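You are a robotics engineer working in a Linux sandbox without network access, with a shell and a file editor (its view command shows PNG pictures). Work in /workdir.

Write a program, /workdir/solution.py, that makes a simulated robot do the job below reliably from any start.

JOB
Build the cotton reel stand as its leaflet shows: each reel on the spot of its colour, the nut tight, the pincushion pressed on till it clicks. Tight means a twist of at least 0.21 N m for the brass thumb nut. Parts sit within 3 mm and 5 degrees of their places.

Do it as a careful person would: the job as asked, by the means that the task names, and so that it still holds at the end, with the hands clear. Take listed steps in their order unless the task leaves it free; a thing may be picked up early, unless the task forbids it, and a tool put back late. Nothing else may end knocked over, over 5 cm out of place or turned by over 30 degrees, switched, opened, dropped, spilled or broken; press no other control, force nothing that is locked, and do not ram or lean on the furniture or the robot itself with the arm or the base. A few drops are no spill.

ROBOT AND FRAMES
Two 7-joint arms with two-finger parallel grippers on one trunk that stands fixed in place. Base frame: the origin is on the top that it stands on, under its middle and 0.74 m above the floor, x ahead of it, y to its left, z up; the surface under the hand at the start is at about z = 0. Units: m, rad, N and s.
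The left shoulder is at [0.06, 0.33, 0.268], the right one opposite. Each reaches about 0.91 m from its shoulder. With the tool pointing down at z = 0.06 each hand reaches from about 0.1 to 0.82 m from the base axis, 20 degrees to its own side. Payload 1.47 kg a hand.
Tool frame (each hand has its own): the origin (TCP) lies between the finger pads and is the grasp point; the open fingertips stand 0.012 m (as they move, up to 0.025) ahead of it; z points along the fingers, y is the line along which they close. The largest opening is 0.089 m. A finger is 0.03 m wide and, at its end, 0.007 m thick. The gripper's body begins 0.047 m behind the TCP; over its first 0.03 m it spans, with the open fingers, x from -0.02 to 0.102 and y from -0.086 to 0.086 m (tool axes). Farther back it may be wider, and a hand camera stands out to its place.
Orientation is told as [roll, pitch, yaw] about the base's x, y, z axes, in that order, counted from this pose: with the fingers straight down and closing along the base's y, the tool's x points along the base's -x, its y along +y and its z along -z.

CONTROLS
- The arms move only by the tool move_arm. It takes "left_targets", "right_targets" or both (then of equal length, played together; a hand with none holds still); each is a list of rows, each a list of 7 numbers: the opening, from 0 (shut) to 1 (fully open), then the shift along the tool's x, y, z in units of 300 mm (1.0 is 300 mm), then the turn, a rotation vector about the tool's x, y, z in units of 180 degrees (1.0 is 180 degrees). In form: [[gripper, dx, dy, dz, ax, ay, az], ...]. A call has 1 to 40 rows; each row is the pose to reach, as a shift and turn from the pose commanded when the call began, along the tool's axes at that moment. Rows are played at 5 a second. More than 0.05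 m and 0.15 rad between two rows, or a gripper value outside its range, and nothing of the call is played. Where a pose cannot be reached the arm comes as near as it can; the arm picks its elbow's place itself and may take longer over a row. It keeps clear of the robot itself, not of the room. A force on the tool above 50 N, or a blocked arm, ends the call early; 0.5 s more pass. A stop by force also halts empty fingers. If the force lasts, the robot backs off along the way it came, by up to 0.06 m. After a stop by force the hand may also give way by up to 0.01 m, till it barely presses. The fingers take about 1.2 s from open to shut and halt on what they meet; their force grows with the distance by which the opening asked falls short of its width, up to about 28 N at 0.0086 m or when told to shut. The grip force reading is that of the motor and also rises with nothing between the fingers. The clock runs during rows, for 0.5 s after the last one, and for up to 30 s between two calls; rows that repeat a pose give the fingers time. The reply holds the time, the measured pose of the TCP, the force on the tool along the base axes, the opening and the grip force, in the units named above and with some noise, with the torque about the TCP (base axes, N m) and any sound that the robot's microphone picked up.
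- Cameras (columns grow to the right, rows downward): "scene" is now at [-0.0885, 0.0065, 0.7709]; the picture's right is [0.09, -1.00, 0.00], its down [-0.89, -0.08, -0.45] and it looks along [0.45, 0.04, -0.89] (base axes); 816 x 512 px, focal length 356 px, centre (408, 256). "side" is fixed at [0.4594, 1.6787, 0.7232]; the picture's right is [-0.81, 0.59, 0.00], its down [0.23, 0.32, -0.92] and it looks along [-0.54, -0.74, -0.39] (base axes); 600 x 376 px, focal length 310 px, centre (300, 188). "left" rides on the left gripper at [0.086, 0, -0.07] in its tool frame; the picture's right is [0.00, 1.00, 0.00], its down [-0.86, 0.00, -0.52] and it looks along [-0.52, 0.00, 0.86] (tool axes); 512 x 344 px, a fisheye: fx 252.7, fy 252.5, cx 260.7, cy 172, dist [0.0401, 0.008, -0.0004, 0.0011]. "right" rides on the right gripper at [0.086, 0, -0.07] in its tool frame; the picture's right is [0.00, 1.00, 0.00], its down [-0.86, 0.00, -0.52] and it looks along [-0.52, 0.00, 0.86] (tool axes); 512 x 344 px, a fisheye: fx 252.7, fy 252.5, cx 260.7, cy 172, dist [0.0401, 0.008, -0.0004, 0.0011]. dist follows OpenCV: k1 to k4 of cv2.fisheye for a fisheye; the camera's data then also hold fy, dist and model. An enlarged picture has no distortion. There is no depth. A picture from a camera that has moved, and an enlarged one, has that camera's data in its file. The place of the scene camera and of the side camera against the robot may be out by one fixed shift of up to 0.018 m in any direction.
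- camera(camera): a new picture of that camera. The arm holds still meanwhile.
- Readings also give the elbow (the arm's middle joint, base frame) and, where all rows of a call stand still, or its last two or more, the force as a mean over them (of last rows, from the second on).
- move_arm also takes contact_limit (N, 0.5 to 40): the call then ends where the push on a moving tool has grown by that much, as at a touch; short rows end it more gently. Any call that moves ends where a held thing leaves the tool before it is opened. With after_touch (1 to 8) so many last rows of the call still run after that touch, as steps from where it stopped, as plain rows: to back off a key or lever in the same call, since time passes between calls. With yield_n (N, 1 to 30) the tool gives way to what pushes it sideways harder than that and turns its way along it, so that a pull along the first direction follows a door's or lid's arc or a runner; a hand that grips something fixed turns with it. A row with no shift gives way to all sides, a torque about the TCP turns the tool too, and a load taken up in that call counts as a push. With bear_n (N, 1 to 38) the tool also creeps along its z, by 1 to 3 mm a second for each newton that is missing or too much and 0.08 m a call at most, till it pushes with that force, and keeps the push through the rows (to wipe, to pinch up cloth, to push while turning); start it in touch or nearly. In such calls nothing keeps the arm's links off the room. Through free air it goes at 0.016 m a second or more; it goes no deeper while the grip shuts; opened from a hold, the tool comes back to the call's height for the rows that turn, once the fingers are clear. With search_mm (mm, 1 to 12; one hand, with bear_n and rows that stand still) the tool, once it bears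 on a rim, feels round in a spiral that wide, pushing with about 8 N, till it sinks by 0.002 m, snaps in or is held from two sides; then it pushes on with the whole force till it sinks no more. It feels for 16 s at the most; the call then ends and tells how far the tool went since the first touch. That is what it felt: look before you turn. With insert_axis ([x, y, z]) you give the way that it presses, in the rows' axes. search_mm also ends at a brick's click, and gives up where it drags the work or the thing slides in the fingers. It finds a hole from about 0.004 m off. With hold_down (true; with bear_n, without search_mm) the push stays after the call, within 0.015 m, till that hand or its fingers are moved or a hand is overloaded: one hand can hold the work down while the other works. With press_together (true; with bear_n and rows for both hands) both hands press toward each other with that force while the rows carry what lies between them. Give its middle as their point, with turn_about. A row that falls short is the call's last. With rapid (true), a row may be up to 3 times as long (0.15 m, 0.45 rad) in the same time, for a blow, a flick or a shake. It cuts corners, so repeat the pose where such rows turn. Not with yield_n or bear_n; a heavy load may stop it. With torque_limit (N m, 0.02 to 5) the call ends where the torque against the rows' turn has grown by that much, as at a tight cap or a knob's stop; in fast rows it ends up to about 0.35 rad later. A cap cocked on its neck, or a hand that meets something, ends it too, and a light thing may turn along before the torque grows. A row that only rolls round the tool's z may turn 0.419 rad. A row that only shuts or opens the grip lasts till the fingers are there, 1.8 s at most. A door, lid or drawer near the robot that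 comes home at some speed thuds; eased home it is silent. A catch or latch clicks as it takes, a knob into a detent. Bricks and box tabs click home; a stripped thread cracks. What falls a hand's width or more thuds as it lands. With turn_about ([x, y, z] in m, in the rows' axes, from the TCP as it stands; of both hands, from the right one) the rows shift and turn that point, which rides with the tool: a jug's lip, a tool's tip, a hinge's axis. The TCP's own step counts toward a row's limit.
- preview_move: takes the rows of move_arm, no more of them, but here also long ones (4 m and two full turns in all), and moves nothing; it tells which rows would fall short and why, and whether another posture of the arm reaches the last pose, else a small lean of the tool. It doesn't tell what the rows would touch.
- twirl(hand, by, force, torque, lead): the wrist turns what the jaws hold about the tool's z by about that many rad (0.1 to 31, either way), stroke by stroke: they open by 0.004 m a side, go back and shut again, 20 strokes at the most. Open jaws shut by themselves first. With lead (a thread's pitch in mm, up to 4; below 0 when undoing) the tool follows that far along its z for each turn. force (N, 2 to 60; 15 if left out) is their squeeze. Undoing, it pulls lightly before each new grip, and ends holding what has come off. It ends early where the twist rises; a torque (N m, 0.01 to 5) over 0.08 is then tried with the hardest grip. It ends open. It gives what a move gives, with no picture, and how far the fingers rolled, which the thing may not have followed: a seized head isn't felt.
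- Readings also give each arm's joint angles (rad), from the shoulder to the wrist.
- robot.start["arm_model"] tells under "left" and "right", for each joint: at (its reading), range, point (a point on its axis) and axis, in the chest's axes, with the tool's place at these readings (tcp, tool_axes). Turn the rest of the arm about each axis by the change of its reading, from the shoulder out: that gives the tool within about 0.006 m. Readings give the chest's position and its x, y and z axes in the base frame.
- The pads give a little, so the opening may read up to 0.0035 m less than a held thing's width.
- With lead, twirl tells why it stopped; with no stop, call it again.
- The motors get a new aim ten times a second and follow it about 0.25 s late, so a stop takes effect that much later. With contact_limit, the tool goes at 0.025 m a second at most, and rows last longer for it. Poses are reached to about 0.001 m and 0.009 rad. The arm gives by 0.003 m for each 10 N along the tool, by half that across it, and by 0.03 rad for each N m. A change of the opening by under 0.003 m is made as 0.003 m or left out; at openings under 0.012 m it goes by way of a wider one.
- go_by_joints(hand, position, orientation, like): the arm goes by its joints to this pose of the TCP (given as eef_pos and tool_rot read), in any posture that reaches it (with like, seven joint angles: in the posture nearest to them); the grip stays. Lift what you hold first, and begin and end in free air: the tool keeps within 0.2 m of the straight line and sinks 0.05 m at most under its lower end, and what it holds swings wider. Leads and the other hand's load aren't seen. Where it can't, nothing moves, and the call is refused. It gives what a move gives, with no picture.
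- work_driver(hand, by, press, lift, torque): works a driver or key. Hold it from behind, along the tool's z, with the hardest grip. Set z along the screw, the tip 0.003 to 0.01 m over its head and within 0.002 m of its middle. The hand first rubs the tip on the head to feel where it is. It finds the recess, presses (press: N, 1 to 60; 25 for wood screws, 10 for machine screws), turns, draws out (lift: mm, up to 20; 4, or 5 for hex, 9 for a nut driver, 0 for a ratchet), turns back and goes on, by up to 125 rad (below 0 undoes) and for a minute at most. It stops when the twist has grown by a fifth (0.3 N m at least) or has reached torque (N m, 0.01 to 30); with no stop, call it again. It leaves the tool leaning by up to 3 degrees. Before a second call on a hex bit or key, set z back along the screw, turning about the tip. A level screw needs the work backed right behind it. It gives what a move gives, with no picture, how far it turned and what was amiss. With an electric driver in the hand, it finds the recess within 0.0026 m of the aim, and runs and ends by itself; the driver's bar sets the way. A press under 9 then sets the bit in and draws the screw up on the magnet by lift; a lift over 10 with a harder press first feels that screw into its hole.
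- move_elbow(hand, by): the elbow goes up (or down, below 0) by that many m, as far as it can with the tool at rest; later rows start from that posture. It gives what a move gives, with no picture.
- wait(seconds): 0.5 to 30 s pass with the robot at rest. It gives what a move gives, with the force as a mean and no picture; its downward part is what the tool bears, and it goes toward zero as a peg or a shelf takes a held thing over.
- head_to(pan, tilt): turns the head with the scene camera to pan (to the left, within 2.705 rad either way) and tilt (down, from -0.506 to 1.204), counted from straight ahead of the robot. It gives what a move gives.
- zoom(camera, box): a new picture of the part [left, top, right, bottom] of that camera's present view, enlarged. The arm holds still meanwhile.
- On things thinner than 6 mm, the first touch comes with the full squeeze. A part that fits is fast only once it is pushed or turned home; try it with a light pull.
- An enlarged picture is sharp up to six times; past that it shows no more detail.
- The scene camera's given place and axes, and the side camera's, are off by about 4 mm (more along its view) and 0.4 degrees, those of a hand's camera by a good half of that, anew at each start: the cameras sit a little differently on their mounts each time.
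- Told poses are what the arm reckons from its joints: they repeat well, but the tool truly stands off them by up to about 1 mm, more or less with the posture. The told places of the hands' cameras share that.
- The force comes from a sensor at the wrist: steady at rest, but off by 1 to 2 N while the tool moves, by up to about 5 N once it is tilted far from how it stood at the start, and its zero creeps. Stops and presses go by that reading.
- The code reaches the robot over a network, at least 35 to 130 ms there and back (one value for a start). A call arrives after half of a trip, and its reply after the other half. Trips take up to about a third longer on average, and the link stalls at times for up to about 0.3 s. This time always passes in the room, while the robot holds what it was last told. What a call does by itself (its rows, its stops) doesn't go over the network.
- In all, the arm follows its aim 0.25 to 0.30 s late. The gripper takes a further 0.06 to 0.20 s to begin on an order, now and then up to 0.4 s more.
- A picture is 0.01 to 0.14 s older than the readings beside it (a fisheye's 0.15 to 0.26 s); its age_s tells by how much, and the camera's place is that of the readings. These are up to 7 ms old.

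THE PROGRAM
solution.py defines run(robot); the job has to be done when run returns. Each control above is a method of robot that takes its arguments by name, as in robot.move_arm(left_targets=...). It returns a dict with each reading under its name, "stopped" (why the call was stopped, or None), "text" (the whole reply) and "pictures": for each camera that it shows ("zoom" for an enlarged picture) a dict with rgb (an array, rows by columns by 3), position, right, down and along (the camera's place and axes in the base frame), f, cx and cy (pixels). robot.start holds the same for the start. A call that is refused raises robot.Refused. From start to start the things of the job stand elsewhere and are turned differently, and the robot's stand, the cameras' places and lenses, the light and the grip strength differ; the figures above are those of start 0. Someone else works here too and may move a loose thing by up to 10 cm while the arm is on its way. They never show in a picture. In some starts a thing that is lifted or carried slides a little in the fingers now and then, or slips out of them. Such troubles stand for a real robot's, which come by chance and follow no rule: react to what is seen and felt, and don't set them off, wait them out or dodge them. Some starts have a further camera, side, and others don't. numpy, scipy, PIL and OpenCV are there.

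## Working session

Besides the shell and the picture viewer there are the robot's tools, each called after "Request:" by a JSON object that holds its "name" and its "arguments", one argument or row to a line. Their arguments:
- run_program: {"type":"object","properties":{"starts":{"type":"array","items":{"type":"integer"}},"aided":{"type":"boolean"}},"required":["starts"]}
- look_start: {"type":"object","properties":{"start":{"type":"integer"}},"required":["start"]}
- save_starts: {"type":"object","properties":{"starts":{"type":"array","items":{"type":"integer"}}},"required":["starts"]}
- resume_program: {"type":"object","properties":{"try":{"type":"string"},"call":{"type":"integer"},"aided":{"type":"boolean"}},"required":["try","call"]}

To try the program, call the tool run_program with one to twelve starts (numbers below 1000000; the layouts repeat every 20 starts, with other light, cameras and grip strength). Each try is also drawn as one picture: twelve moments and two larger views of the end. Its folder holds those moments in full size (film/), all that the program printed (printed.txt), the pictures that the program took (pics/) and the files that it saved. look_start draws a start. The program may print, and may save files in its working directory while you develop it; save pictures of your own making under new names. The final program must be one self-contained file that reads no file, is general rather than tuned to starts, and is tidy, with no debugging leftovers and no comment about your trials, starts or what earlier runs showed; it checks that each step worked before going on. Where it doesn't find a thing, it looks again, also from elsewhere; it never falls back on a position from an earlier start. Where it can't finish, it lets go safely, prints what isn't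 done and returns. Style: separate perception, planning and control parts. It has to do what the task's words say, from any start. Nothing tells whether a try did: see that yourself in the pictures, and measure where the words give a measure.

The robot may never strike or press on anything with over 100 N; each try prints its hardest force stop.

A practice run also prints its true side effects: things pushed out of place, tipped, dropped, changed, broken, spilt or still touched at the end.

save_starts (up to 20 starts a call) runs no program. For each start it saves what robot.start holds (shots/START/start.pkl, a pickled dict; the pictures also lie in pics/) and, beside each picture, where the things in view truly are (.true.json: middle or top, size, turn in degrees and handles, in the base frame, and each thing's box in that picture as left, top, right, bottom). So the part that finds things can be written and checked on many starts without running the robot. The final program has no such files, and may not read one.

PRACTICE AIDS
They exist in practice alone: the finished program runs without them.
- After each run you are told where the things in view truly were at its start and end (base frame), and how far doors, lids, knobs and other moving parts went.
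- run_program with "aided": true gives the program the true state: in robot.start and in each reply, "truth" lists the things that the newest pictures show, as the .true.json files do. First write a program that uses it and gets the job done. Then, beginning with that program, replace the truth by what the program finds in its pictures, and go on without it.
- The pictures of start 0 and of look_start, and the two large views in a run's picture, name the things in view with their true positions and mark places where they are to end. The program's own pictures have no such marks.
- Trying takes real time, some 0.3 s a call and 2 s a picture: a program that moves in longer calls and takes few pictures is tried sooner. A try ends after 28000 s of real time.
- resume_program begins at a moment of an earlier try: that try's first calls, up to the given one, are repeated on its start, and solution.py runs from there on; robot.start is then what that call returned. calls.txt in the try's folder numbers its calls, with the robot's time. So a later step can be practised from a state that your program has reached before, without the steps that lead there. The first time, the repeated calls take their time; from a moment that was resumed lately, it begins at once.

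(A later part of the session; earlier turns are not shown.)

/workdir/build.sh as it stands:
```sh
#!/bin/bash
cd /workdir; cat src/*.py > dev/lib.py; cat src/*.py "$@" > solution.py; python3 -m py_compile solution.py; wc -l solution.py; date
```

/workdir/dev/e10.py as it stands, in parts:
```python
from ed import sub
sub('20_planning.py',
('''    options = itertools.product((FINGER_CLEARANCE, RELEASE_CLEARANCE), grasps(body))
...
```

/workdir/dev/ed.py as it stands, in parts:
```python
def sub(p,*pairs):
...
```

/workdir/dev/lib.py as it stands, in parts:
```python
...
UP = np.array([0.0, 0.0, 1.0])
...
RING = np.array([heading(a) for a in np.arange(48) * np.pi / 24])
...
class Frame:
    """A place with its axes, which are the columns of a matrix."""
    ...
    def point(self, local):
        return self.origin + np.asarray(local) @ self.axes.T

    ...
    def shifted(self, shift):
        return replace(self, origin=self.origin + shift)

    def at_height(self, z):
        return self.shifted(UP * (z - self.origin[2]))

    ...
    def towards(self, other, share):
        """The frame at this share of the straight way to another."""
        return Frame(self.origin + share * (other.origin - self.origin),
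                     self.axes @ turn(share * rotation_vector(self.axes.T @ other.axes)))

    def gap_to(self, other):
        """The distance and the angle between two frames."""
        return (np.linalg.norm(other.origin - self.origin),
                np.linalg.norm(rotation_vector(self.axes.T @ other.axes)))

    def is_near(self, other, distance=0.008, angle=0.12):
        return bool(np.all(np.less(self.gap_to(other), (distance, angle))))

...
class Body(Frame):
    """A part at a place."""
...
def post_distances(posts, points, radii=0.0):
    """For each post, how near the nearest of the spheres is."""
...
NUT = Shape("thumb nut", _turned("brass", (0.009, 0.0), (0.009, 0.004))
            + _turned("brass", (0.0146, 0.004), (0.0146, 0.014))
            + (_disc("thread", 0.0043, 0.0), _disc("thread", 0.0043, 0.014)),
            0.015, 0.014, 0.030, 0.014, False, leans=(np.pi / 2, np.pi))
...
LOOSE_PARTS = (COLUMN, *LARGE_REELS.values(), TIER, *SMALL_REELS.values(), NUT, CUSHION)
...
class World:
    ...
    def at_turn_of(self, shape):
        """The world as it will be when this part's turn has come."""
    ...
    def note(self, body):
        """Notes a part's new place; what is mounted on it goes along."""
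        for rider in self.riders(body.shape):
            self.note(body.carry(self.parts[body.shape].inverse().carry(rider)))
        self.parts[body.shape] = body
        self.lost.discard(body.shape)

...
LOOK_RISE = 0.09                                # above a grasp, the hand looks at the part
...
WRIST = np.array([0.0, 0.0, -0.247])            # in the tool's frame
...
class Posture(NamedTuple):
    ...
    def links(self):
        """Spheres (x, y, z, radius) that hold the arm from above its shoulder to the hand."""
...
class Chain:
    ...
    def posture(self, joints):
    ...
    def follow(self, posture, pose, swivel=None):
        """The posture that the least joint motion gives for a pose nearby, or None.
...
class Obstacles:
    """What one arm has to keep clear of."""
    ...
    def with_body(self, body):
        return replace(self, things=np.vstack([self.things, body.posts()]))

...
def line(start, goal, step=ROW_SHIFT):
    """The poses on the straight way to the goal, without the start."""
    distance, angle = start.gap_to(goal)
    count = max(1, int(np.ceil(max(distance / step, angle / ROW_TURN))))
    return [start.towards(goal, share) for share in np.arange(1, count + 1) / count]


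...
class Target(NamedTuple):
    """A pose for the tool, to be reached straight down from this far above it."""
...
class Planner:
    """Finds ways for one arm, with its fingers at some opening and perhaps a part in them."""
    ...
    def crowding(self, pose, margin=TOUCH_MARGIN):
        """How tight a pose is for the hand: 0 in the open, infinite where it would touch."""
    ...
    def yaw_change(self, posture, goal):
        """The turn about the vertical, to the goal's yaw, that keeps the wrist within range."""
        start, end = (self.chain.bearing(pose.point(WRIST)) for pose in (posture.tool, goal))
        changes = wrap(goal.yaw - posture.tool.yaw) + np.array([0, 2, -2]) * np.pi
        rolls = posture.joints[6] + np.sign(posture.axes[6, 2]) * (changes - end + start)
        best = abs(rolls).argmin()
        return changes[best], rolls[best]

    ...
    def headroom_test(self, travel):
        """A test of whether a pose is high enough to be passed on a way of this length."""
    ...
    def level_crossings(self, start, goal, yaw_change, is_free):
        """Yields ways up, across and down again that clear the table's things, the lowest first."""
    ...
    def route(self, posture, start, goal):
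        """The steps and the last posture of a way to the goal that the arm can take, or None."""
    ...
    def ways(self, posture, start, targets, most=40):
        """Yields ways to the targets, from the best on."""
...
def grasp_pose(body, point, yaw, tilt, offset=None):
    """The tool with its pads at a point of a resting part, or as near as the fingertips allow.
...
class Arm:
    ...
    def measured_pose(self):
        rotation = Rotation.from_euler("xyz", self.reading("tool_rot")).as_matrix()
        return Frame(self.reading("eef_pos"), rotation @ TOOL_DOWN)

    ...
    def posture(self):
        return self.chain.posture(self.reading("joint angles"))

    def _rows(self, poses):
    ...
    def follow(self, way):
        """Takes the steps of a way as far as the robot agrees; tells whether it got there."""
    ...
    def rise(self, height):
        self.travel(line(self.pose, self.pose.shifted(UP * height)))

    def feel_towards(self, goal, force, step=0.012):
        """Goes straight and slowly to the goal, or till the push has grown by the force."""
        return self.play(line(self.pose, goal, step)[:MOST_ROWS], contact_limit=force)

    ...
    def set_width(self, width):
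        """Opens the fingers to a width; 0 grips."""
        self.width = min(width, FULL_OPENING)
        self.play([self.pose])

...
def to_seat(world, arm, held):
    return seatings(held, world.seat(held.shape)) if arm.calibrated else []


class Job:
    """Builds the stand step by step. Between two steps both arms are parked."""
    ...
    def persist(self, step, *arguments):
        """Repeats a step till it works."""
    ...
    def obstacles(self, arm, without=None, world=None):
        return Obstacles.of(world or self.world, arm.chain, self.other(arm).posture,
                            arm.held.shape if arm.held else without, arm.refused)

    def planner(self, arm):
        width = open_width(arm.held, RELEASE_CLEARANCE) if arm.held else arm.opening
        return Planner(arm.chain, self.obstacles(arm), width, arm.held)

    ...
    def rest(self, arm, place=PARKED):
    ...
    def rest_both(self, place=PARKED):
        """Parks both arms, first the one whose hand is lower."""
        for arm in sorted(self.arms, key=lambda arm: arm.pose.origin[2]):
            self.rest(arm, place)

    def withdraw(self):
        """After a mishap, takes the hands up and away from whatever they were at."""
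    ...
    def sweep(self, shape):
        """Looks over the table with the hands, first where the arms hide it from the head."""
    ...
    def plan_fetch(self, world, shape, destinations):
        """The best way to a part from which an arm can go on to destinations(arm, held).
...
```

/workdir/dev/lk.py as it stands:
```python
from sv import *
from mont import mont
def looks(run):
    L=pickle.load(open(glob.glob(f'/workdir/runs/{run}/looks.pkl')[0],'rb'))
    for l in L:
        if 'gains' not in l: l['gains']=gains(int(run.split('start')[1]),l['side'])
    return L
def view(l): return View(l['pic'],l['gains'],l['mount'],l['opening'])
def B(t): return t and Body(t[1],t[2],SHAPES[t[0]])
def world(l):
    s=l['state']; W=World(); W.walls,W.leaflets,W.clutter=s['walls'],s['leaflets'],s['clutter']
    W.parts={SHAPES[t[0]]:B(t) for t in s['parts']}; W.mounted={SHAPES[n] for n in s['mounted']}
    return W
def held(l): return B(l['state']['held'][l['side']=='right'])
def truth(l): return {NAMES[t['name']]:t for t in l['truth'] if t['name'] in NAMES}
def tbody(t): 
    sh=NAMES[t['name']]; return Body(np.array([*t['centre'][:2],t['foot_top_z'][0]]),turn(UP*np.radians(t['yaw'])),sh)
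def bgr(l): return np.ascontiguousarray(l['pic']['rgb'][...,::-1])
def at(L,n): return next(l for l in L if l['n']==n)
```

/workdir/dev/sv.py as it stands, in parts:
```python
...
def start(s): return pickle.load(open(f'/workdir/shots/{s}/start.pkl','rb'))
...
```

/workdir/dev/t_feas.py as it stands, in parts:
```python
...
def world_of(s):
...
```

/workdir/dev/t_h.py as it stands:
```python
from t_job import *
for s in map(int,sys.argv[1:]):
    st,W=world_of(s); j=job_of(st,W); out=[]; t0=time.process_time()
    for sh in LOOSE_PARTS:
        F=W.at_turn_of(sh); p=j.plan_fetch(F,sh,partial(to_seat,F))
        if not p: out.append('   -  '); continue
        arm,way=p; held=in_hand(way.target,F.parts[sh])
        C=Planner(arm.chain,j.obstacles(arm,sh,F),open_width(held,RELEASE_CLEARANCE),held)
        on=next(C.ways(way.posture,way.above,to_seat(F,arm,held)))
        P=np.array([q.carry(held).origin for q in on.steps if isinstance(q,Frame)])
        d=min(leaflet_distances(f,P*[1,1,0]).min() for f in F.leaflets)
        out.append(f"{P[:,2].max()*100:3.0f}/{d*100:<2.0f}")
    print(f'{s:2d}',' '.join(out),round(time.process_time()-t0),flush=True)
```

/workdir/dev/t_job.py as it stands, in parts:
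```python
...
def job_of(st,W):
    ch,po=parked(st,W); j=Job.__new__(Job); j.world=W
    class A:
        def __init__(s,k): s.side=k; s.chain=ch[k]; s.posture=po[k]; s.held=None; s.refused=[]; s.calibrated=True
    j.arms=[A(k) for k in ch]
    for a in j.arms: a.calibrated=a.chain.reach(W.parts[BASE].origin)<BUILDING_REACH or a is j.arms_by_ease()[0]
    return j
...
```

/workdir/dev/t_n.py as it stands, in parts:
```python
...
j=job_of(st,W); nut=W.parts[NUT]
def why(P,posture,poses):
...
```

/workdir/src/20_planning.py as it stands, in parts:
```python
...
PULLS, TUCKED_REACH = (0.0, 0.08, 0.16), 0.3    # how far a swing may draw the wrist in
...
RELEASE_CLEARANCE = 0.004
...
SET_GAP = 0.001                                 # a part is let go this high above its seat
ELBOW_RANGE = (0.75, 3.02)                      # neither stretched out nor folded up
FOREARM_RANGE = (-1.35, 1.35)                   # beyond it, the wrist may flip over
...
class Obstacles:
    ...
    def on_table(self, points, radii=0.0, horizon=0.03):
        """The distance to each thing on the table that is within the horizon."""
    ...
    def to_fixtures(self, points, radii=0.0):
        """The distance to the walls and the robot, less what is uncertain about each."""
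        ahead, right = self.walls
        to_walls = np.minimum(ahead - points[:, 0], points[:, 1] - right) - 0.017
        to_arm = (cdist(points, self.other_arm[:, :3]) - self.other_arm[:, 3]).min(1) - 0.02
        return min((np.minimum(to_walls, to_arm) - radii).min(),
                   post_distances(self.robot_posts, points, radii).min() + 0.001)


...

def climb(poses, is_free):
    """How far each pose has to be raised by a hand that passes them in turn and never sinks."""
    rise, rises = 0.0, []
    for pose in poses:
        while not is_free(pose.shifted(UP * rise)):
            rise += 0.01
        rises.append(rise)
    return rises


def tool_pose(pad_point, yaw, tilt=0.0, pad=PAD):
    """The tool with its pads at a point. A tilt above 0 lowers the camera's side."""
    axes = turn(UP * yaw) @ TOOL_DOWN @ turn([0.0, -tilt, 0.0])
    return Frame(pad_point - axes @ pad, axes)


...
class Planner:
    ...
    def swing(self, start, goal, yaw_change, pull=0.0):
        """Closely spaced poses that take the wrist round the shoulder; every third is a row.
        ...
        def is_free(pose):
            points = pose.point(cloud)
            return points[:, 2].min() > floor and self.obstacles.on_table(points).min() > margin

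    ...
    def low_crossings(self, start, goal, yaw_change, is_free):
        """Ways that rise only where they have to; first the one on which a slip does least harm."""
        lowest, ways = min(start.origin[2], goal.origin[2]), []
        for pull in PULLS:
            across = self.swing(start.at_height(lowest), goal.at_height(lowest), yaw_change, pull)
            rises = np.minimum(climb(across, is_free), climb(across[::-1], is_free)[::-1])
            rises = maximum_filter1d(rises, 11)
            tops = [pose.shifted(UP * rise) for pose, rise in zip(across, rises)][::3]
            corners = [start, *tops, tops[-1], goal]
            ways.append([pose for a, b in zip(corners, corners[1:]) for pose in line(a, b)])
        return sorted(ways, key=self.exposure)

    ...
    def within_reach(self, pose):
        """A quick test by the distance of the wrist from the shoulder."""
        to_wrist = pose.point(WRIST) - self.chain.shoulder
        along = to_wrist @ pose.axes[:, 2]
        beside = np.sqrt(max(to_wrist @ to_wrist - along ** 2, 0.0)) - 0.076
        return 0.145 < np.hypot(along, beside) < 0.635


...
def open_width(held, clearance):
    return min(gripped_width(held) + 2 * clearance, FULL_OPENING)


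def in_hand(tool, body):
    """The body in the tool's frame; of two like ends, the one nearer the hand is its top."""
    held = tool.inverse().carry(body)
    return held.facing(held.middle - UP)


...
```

Request:
{"name": "run_program", "arguments": {
  "starts": [219],
  "aided": true
}}

```text
start 219: the program ran to its end; ended at 62 s after 37 calls; force stops 0; side effects: none; picture: runs/042_start219/film.png
truly, at the start (base frame, m): reel stand base middle [0.355, 0.011, 0.09], turned -85.0 degrees; red cotton reel middle [0.196, -0.042, 0.023], turned -165.0 degrees; orange cotton reel middle [0.258, 0.414, 0.023], turned 74.0 degrees; yellow cotton reel middle [0.379, 0.157, 0.023], turned 65.0 degrees; green cotton reel middle [0.393, 0.236, 0.023], turned 70.0 degrees; blue cotton reel middle [0.309, 0.184, 0.023], turned 41.0 degrees; purple cotton reel middle [0.135, 0.246, 0.023], turned -130.0 degrees; small white cotton reel middle [0.38, -0.419, 0.016], turned 134.0 degrees; small black cotton reel middle [0.322, -0.131, 0.016], turned 6.0 degrees; small pink cotton reel middle [0.149, 0.039, 0.016], turned 126.0 degrees; turned column middle [0.28, 0.287, 0.04], turned -129.0 degrees; upper tier middle [0.364, -0.245, 0.022], turned 118.0 degrees; brass thumb nut middle [0.042, -0.224, 0.007], turned 60.0 degrees; pincushion middle [0.242, -0.379, 0.019], turned 116.0 degrees; reel stand leaflet middle [0.577, 0.01, 0.133], turned -90.0 degrees; red peg middle [0.408, 0.53, 0.065], turned 90.0 degrees
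truly, at the end (base frame, m): reel stand base middle [0.355, 0.011, 0.09], turned -85.0 degrees; red cotton reel middle [0.196, -0.042, 0.023], turned -165.0 degrees; orange cotton reel middle [0.258, 0.414, 0.023], turned 74.0 degrees; yellow cotton reel middle [0.379, 0.157, 0.023], turned 65.0 degrees; green cotton reel middle [0.393, 0.236, 0.023], turned 70.0 degrees; blue cotton reel middle [0.309, 0.184, 0.023], turned 41.0 degrees; purple cotton reel middle [0.135, 0.246, 0.023], turned -130.0 degrees; small white cotton reel middle [0.38, -0.419, 0.016], turned 134.0 degrees; small black cotton reel middle [0.322, -0.131, 0.016], turned 6.0 degrees; small pink cotton reel middle [0.149, 0.039, 0.016], turned 126.0 degrees; turned column middle [0.28, 0.287, 0.04], turned -129.0 degrees; upper tier middle [0.364, -0.245, 0.022], turned 118.0 degrees; brass thumb nut middle [0.042, -0.224, 0.007], turned 60.0 degrees; pincushion middle [0.242, -0.379, 0.019], turned 116.0 degrees; red peg middle [0.351, 0.53, 0.065], turned 90.0 degrees; red peg middle [0.351, 0.59, 0.065], turned 90.0 degrees
[ 0.0505 -0.2246  0.    ] (0.7060000000000002, -0.6060000000000001)
0.58 -105 J4 2.927 [ 1.2  -0.3   0.38  3.02  0.27  1.    0.  ] miss [0.0003 0.002 ] None [-0.2, -0.3, 0.2]
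0.58 -120 no way
0.52 -97 no way
0.52 -112 no way
0.52 -60 no way
0.58 -45 no way
0.45 -90 no way
-0.6 45 no way
-0.75 45 no way
```

```bash
cd /workdir; ./build.sh >/dev/null; cd dev; cat > t_n5.py <<'EOF'
from t_n import *
arm=j.arms[1]; ch=arm.chain; ob=j.obstacles(arm,NUT); nut=replace(nut,origin=np.array([.042,-.224,0]))
ch.high[3]=3.14
P=Planner(ch,ob.with_body(nut),.046)
print(arm.posture.joints.round(2), arm.posture.tool.origin.round(2), arm.posture.tool.yaw)
for tilt, yaw in ((.58, -105), (.58, -120), (.52, -97), (.52, -112), (.52, -60), (.58, -45), (.45, -90), (-.6, 45), (-.75, 45)):
    pose=grasp_pose(nut,nut.point(UP*NUT.grip_height),np.radians(yaw),tilt); above=pose.shifted(UP*LOOK_RISE)
    r=P.route(arm.posture,arm.posture.tool,above)
    if r: res='down '+why(P,r[1],line(above,pose))+str(r[1].joints.round(2))
    else:
        yc,_=P.yaw_change(arm.posture,above); cr=list(itertools.islice(P.level_crossings(arm.posture.tool,above,yc,P.headroom_test(1)),1))
        res='route '+(why(P,arm.posture,cr[0]) if cr else 'nocross')
    print(tilt,yaw,P.crowding(pose),Planner(ch,ob,.038).crowding(pose),res)
EOF
python3 t_n5.py
```

```text
[-0.7  -0.52  0.    1.74 -0.    1.92 -2.27] [ 0.27 -0.5   0.49] -1.5707964167300306
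0.58 -105 0.3141910229667525 0.0 down ok[ 1.27 -0.67  0.26  2.93  0.22  1.46  0.02]
0.58 -120 inf 0.0 down room@2/3 0.0078 sphere10 0.0367 hand 0.0078[ 1.13 -0.72  0.25  2.96  0.29  1.48  0.11]
0.52 -97 0.3142352411418398 0.0 down ok[ 0.78 -1.02  0.85  2.92  0.54  1.64 -0.45]
0.52 -112 inf 0.0 down room@2/3 0.0098 sphere10 0.0235 hand 0.0098[ 0.66 -1.05  0.83  2.94  0.58  1.68 -0.34]
0.52 -60 0.31423524114183965 0.0 route room@14/19 0.0053 sphere1 0.0053 hand 0.0375
0.58 -45 inf 0.0 route room@14/20 0.0084 sphere1 0.0084 hand 0.0336
0.45 -90 0.3142687396871259 0.0 route room@15/18 -0.0045 sphere1 -0.0045 hand 0.0302
-0.6 45 inf 0.0 route ik@13/20 [ 0.09 -0.95  0.42  2.66  0.41  1.82 -2.99]
-0.75 45 inf 0.0 route ik@13/21 [ 0.02 -0.83  0.41  2.61  0.4   1.84 -2.95]
```

```bash
cd /workdir/dev; cat > t_n3.py <<'EOF'
from t_n import *
import lib
rng=np.random.default_rng(0); w=W.walls; cap=float(sys.argv[1])
for a in j.arms: a.chain.high[3]=cap
def wr(self,pose):
    to_wrist = pose.point(WRIST) - self.chain.shoulder
    along = to_wrist @ pose.axes[:, 2]
    beside = np.sqrt(max(to_wrist @ to_wrist - along ** 2, 0.0)) - 0.076
    return 0.12 < np.hypot(along, beside) < 0.635
Planner.within_reach=wr
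for k in range(14):
    d=rng.normal(0,.002,2); W.walls=(w[0],-.606+rng.uniform(-.008,.012))
    W.parts[NUT]=replace(nut,origin=np.array([.042+d[0],-.224+d[1],0])); t0=time.process_time()
    p=j.plan_fetch(W,NUT,partial(to_seat,W))
    print(d.round(4),round(W.walls[1],3),(p[0].side,round(float(np.arcsin(p[1].target.axes[2,0])),2),round(np.degrees(p[1].target.yaw))) if p else None,round(time.process_time()-t0),flush=True)
EOF
python3 t_n3.py 3.06 > /tmp/a.txt & python3 t_n3.py 3.10 > /tmp/b.txt; wait; paste /tmp/a.txt /tmp/b.txt | cut -c1-130
```

```text
[ 0.0003 -0.0003] -0.613 ('right', -0.58, -105) 3	[ 0.0003 -0.0003] -0.613 ('right', -0.58, -105) 2
[ 0.0002 -0.0011] -0.596 ('right', -0.58, -105) 3	[ 0.0002 -0.0011] -0.596 ('right', -0.58, -105) 3
[0.0026 0.0019] -0.603 ('right', -0.58, -105) 3	[0.0026 0.0019] -0.603 ('right', -0.58, -105) 3
[-0.0025 -0.0012] -0.614 ('right', -0.58, -105) 3	[-0.0025 -0.0012] -0.614 ('right', -0.58, -105) 3
[-0.0047 -0.0004] -0.599 ('right', -0.58, -120) 10	[-0.0047 -0.0004] -0.599 ('right', -0.58, -120) 14
[-0.0015 -0.0011] -0.603 ('right', -0.58, -105) 2	[-0.0015 -0.0011] -0.603 ('right', -0.58, -105) 3
[0.0008 0.0021] -0.613 ('right', -0.58, -105) 2	[0.0008 0.0021] -0.613 ('right', -0.58, -105) 3
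[ 0.0027 -0.0013] -0.601 ('right', -0.58, -90) 1	[ 0.0027 -0.0013] -0.601 ('right', -0.58, -90) 2
[0.0018 0.0002] -0.594 ('right', -0.58, -105) 2	[0.0018 0.0002] -0.594 ('right', -0.58, -105) 3
[-0.0018 -0.0009] -0.601 None 12	[-0.0018 -0.0009] -0.601 None 14
[-0.002  -0.0004] -0.611 ('right', -0.58, -105) 3	[-0.002  -0.0004] -0.611 ('right', -0.58, -105) 3
[0.0011 0.0004] -0.608 ('right', -0.58, -105) 2	[0.0011 0.0004] -0.608 ('right', -0.58, -105) 3
[-0.0013 -0.0003] -0.595 ('right', -0.58, -105) 3	[-0.0013 -0.0003] -0.595 ('right', -0.58, -105) 3
[ 0.003  -0.0025] -0.608 ('right', -0.58, -90) 3	[ 0.003  -0.0025] -0.608 ('right', -0.58, -90) 2
```

```bash
cd /workdir; cat > dev/probe.py <<'EOF'

def run(robot):
    job = Job(robot); job.persist(job.find_room); job.persist(job.find_base); job.rest_both()
    if NUT not in job.world.parts: job.sweep(NUT)
    arm = job.arms[1]; arm.chain.high[3] = 3.14; arm.set_width(0.046)
    Planner.within_reach = lambda s, p: True
    old = Obstacles.to_fixtures
    Obstacles.to_fixtures = lambda s, p, r=0.0: old(replace(s, robot_posts=s.robot_posts - [0, 0, 0.012, 0]), p, r)
    for dy, tilt, yaw in ((.003, .58, -105), (.006, .58, -105), (.009, .58, -105), (.012, .58, -105), (0, .58, -120), (.003, .58, -120), (0, .58, -90), (0, .52, -105)):
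        nut = Body(np.array([0.042, -0.224 - dy, 0.0]), np.eye(3), NUT); job.world.note(nut)
        pose = grasp_pose(nut, nut.point(UP * NUT.grip_height), np.radians(yaw), tilt)
        P = job.planner(arm)
        way = next(P.ways(arm.posture, arm.pose, [Target(pose, 0, LOOK_RISE)]), None)
        gap = round(post_distances(P.obstacles.robot_posts, pose.point(P.coarse)).min(), 4)
        if not way:
            print(dy, tilt, yaw, gap, 'no way'); continue
        try:
            if not arm.follow(way):
                print(dy, tilt, yaw, gap, 'refused', robot.preview_move(**arm._rows(line(arm.pose, way.above) + line(way.above, pose)))['text'][:200])
            else:
                r = arm.feel_towards(pose, 8); s = arm.posture.links()
                print(dy, tilt, yaw, gap, round(post_distances(P.obstacles.robot_posts, s[:, :3], s[:, 3]).min(), 4), arm.posture.joints.round(2), 'miss', np.round(arm.measured_pose.gap_to(pose), 4), r['stopped'], r['right_force'])
                arm.rise(LOOK_RISE)
            arm.refused.clear(); job.rest(arm)
        except Mishap as m:
            print(tilt, yaw, m); job.withdraw()
EOF
./build.sh dev/probe.py
```

```text
2474 solution.py
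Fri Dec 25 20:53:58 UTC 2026
```

Request:
{"name": "run_program", "arguments": {
  "starts": [219],
  "aided": true
}}

```text
start 219: the program ran to its end; ended at 219 s after 118 calls; force stops 0; side effects: none; picture: runs/043_start219/film.png
truly, at the start (base frame, m): reel stand base middle [0.355, 0.011, 0.09], turned -85.0 degrees; red cotton reel middle [0.196, -0.042, 0.023], turned -165.0 degrees; orange cotton reel middle [0.258, 0.414, 0.023], turned 74.0 degrees; yellow cotton reel middle [0.379, 0.157, 0.023], turned 65.0 degrees; green cotton reel middle [0.393, 0.236, 0.023], turned 70.0 degrees; blue cotton reel middle [0.309, 0.184, 0.023], turned 41.0 degrees; purple cotton reel middle [0.135, 0.246, 0.023], turned -130.0 degrees; small white cotton reel middle [0.38, -0.419, 0.016], turned 134.0 degrees; small black cotton reel middle [0.322, -0.131, 0.016], turned 6.0 degrees; small pink cotton reel middle [0.149, 0.039, 0.016], turned 126.0 degrees; turned column middle [0.28, 0.287, 0.04], turned -129.0 degrees; upper tier middle [0.364, -0.245, 0.022], turned 118.0 degrees; brass thumb nut middle [0.042, -0.224, 0.007], turned 60.0 degrees; pincushion middle [0.242, -0.379, 0.019], turned 116.0 degrees; reel stand leaflet middle [0.577, 0.01, 0.133], turned -90.0 degrees; red peg middle [0.408, 0.53, 0.065], turned 90.0 degrees
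truly, at the end (base frame, m): reel stand base middle [0.355, 0.011, 0.09], turned -85.0 degrees; red cotton reel middle [0.196, -0.042, 0.023], turned -165.0 degrees; orange cotton reel middle [0.258, 0.414, 0.023], turned 74.0 degrees; yellow cotton reel middle [0.379, 0.157, 0.023], turned 65.0 degrees; green cotton reel middle [0.393, 0.236, 0.023], turned 70.0 degrees; blue cotton reel middle [0.309, 0.184, 0.023], turned 41.0 degrees; purple cotton reel middle [0.135, 0.246, 0.023], turned -130.0 degrees; small white cotton reel middle [0.38, -0.419, 0.016], turned 134.0 degrees; small black cotton reel middle [0.322, -0.131, 0.016], turned 6.0 degrees; small pink cotton reel middle [0.149, 0.039, 0.016], turned 126.0 degrees; turned column middle [0.28, 0.287, 0.04], turned -129.0 degrees; upper tier middle [0.364, -0.245, 0.022], turned 118.0 degrees; brass thumb nut middle [0.042, -0.224, 0.007], turned 60.0 degrees; pincushion middle [0.242, -0.379, 0.019], turned 116.0 degrees; red peg middle [0.351, 0.53, 0.065], turned 90.0 degrees; red peg middle [0.351, 0.59, 0.065], turned 90.0 degrees
0.003 0.58 -105 0.0087 0.0341 [ 1.48 -0.3   0.05  3.03  0.16  0.98  0.09] miss [0.0002 0.007 ] None [-0.1, 0.0, 0.2]
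0.006 0.58 -105 0.0057 0.0363 [ 1.48 -0.31  0.04  3.04  0.16  0.98  0.08] miss [0.0007 0.0044] None [-0.2, -0.2, 0.0]
0.009 0.58 -105 0.0027 refused right hand would fall short: row 6, 7, 8, 9, 10, 11 (row 6: the arm would meet the robot's body; short by 0.017 m and 0.017 rad; another posture of the arm reaches the last pose)
0.012 0.58 -105 -0.0003 refused right hand would fall short: row 5, 6, 7, 8, 9, 10, 11 (row 5: the arm would meet the robot's body; short by 0.009 m and 0.017 rad; another posture of the arm reaches the last pose)
0 0.58 -120 0.007 0.0333 [ 1.35 -0.32  0.05  3.05  0.25  0.97  0.15] miss [0.0004 0.0043] None [-0.5, 0.0, 0.0]
0.003 0.58 -120 0.004 0.0297 [ 1.72 -0.35 -0.4   3.07  0.05  0.96  0.29] miss [0.0003 0.0031] None [-0.3, -0.2, 0.0]
0 0.58 -90 0.0186 0.0081 [ 1.59 -0.26  0.08  3.01  0.08  0.98  0.02] miss [0.0006 0.0021] None [-0.2, -0.2, 0.0]
0 0.52 -105 0.0116 0.0325 [ 0.99 -0.43  0.68  3.06  0.46  1.02 -0.11] miss [0.0003 0.0062] None [-0.2, -0.1, 0.0]
0.52 -105 the right arm has no way to its rest
```

```bash
cd /workdir/dev; python3 - <<'EOF'
from ed import sub
sub('20_planning.py',
('ELBOW_RANGE = (0.75, 3.02) ','ELBOW_RANGE = (0.75, 3.08) '),
('return 0.145 < np.hypot','return 0.125 < np.hypot'),
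('points, radii).min() + 0.001)','points, radii).min() + 0.005)'))
EOF
cd ..; ./build.sh >/dev/null; cd dev; sed -i 's/out.append(f"{P\[:,2\].max()\*100:3.0f}\/{d\*100:<2.0f}")/out.append(f"{P[:,2].mean()*100:2.0f},{P[:,2].max()*100:2.0f}\/{d*100:<2.0f}")/' t_h.py
(python3 t_h.py 0 1 2 3 4 5 6 7 8 9 > /tmp/a.txt & python3 t_h.py 10 11 12 13 14 15 16 17 18 19 > /tmp/b.txt; wait); cat /tmp/a.txt /tmp/b.txt
```

```text
 0 19,20/-2 18,21/1  13,21/4  10,11/4  10,10/2  10,10/8  10,11/14 17,20/9  13,17/8  16,17/8  13,17/11 14,20/9  14,20/6  63
 1 16,20/5  10,12/12 15,20/10 14,19/9  10,10/7  10,10/8  10,10/16 15,20/12 14,17/15 13,17/10 16,19/13 17,20/13 16,20/7  12
 2 15,20/8  14,21/11 18,20/0  12,16/6  10,10/11 10,10/16 10,11/16 17,20/11 12,17/5  15,20/10 13,18/14 14,20/5  16,20/5  45
 3 14,20/14 15,21/12 15,19/9  10,12/9  10,10/7  10,10/7  10,11/18 17,20/14 13,18/12    -   13,17/17 13,20/11 14,20/9  42
 4 14,20/10 10,11/5  10,11/8  10,10/5  16,21/7  10,11/13 10,11/7  14,20/10 13,20/7  13,18/13 14,17/10 14,20/9  16,20/6  32
 5 14,20/19 10,10/21 10,11/6  14,19/11 10,12/6  10,10/10 10,10/6  13,20/9  17,20/21 15,17/24 14,17/19 15,20/7  14,20/15 26
 6 14,20/4  10,11/18 10,10/14 10,11/10 10,10/20 14,21/12 11,16/16 15,20/10 13,17/14 14,17/16 12,17/18 16,20/9  15,20/25 95
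 7 15,20/8  10,10/12 10,11/5  10,11/6  11,14/10 10,10/15 10,11/4  14,20/9  13,17/10 16,20/9  14,20/10 14,20/11 14,20/7  24
 8 14,20/7  11,14/14 12,19/19 12,18/10 10,11/10 13,20/14 10,10/5  13,20/9  13,17/19 13,17/10 15,17/17 14,20/12 16,20/17 35
 9 15,20/6  11,12/13 10,11/7  10,12/8  10,10/9  10,11/5  10,10/18 13,20/13 13,17/6  15,20/12 14,19/16 17,20/13 14,20/7  21
10 14,20/9  14,20/7  10,14/6  10,11/15 10,11/19 10,10/7  12,16/26 16,20/16 19,19/14 12,17/13 15,20/2  15,20/20 15,20/7  26
11 14,20/4  10,10/10 10,12/15 12,16/9  15,21/6  10,10/5  10,11/14 12,20/10 12,17/15 16,19/9  14,18/12 13,20/11 15,20/11 32
12 14,20/13 10,11/25 13,18/8  13,18/19 13,19/17 10,10/9  11,13/22 15,20/25 16,20/6  13,17/10 13,17/14 14,20/11 15,20/16 41
13 13,20/9  13,21/11 10,12/7  10,11/1  10,11/10 10,10/9  10,10/16 17,20/11 13,17/5  15,18/9  14,17/4  18,20/11 17,20/3  20
14 17,20/6  10,10/11 10,10/11 10,11/22 12,17/6  10,12/11 10,12/5  15,20/13 19,21/-2 14,20/9  12,17/6  13,20/13 14,20/7  39
15 13,20/6  16,21/5  10,10/5  10,10/12 10,10/16 12,21/9  13,21/7  15,20/10 15,20/8  12,18/13 13,17/9  15,20/5  20,24/-2 27
16 16,20/10 10,10/10 10,10/5  10,11/6  10,10/9  10,10/15 10,12/15 13,20/10 15,20/8  14,20/7  13,18/11 15,20/10 13,20/10 19
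17 15,20/10 10,11/11 10,10/5  11,16/15 12,20/10 14,20/6  10,11/4  13,20/10 14,18/12 14,17/12 14,20/7  14,20/10 18,20/10 23
18 14,20/2  10,10/15 10,10/18 13,19/18 11,14/3  10,12/9  13,19/10 15,20/12 15,20/16 13,17/13 13,19/5  17,20/14 13,20/11 23
19 14,20/10 12,13/10 12,20/6  10,11/6  10,10/8  10,10/14 17,18/12 13,20/10 12,17/9  18,20/9  12,17/14 13,20/11 13,20/11 26
```

```bash
cd /workdir/dev; python3 - <<'EOF'
from ed import sub
sub('20_planning.py',
(('def climb(poses, is_free):','def tool_pose(pad_point'),
'''def climb(poses, z, is_free):
    """The z at each pose of a hand that sets out at some z, rises where it must and never sinks."""
    heights = []
    for pose in poses:
        while not is_free(pose.at_height(z)):
            z += 0.01
        heights.append(z)
    return heights


'''),
(('        lowest, ways = min(start.origin[2], goal.origin[2]), []','            corners = [start'),
'''        ways = []
        for pull in PULLS:
            across = self.swing(start, goal, yaw_change, pull)
            heights = np.minimum(climb(across, start.origin[2], is_free),
                                 climb(across[::-1], goal.origin[2], is_free)[::-1])
            tops = list(map(Frame.at_height, across, maximum_filter1d(heights, 11)))[::3]
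'''))
EOF
cd ..; ./build.sh; python3 dev/lint.py; cd dev; cat > t_h2.py <<'EOF'
from t_job import *
for s in map(int,sys.argv[1:]):
    st,W=world_of(s); j=job_of(st,W); out=[]; t0=time.process_time()
    for sh in LOOSE_PARTS:
        F=W.at_turn_of(sh); p=j.plan_fetch(F,sh,partial(to_seat,F))
        if not p: out.append('  -  '); continue
        arm,way=p; held=in_hand(way.target,F.parts[sh]); ob=j.obstacles(arm,sh,F)
        C=Planner(arm.chain,ob,open_width(held,RELEASE_CLEARANCE),held)
        on=next(C.ways(way.posture,way.above,to_seat(F,arm,held)))
        rows=[way.above]+[q for q in on.steps if isinstance(q,Frame)]
        assert all(a.is_near(b,.0499,.1499) for a,b in zip(rows,rows[1:]))
        dense=np.vstack([C.fine,held.point(np.vstack([RING*r for r in np.linspace(0,sh.radius,8)]))])
        # the path as rows, and as a lagging tool would cut its corners
        fine=[a.towards(b,t) for a,b in zip(rows,rows[1:]+rows[-1:]) for t in np.arange(4)/4]+rows[-1:]*12
        lag=[fine[0]]
        for q in fine: lag.append(lag[-1].towards(q,0.2))
        g=[min(ob.on_table(q.point(dense)).min() for q in path) for path in (fine,lag)]
        out.append(f"{g[0]*1000:2.0f}/{g[1]*1000:<2.0f}")
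    print(f'{s:2d}',' '.join(out),round(time.process_time()-t0),flush=True)
EOF
(python3 t_h2.py 0 1 2 3 4 5 6 7 8 9 > /tmp/a.txt & python3 t_h2.py 10 11 12 13 14 15 16 17 18 19 > /tmp/b.txt; wait); cat /tmp/a.txt /tmp/b.txt
```

```text
2448 solution.py
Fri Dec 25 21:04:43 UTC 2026
unused def run 2440
long function resemblance 43
[]
 0 13/13 18/17 18/19 16/15 18/18 18/18 16/16 18/18 13/13 13/14 13/13 18/18 18/18 44
 1 18/18 13/14 18/19 18/18 18/18 11/10 18/18 18/18 13/14 13/13 13/14 18/18 18/18 13
 2 18/18 18/18  6/6  14/14 18/18 18/18 17/16 18/18 13/14 13/14 13/14 18/18 18/18 42
 3 18/18 18/19 18/18 17/16 18/18 18/18 16/15 18/17 13/14   -   13/14 18/18 18/18 43
 4 18/18 18/17 18/17 18/17 14/14 18/18 18/18 18/18 13/13 13/14 13/14 18/18 18/18 37
 5 18/18 14/14 18/18 18/19 18/18 18/18 18/18 18/18 13/13 13/14 13/13 18/18 18/18 25
 6 18/18 16/16 18/18 18/19 18/15 13/13 17/17 18/18 13/14 13/13 13/13 18/18 18/18 92
 7 18/18 18/18 17/17 17/17 17/17 17/16 17/17 18/18 13/13 13/13 13/14 18/18 18/18 31
 8 18/18 18/18 18/18 15/15 18/18 17/16 18/18 18/18 13/14 13/14 13/13 18/18 18/18 38
 9 18/18 18/19 18/18 16/16 18/18 18/18 18/18 18/18 13/14 13/13 13/14 18/18 18/18 27
10 18/18 16/16 13/12 13/12 13/12 18/18 15/15 18/18 13/12 13/13 13/13 18/18 18/18 17
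11 18/18 18/18 18/18 18/19 18/19 18/18 18/17 18/18 13/14 13/14 13/13 18/18 18/18 27
12 18/18 16/16 16/16 16/16 18/19 16/16 18/19 18/18 13/13 13/14 13/14 18/18 18/18 34
13 18/18 13/13 12/12 12/11 12/11 12/12 13/12 18/17 13/14 13/13 13/14 18/18 12/12 21
14 18/18 18/18 18/18 16/16 18/19 16/16 18/18 18/18 13/14 13/13 13/14 18/18 18/18 40
15 18/18 10/10 18/18 18/18 18/18 18/19 14/14 18/18 13/13 13/14 13/14 18/18 18/14 30
16 18/18 14/15 14/14 14/13 14/14 14/14 14/15 18/18 13/14 13/13 13/14 18/18 18/18 23
17 18/18 15/14 15/15 15/15 15/15 15/15 15/14 18/18 13/14 13/14 13/13 18/18 18/18 26
18 18/18 17/17 18/18 18/19 18/18 18/19 14/14 18/18 13/13 13/14 13/14 18/18 18/18 26
19 18/18 14/14 17/17 14/14 14/14 14/14 16/16 18/17 13/14 13/13 13/14 18/18 18/18 29
```

```bash
cd /workdir; ./build.sh dev/log.py; cp -r src /tmp/src_044
```

```text
2528 solution.py
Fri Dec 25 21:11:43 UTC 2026
```

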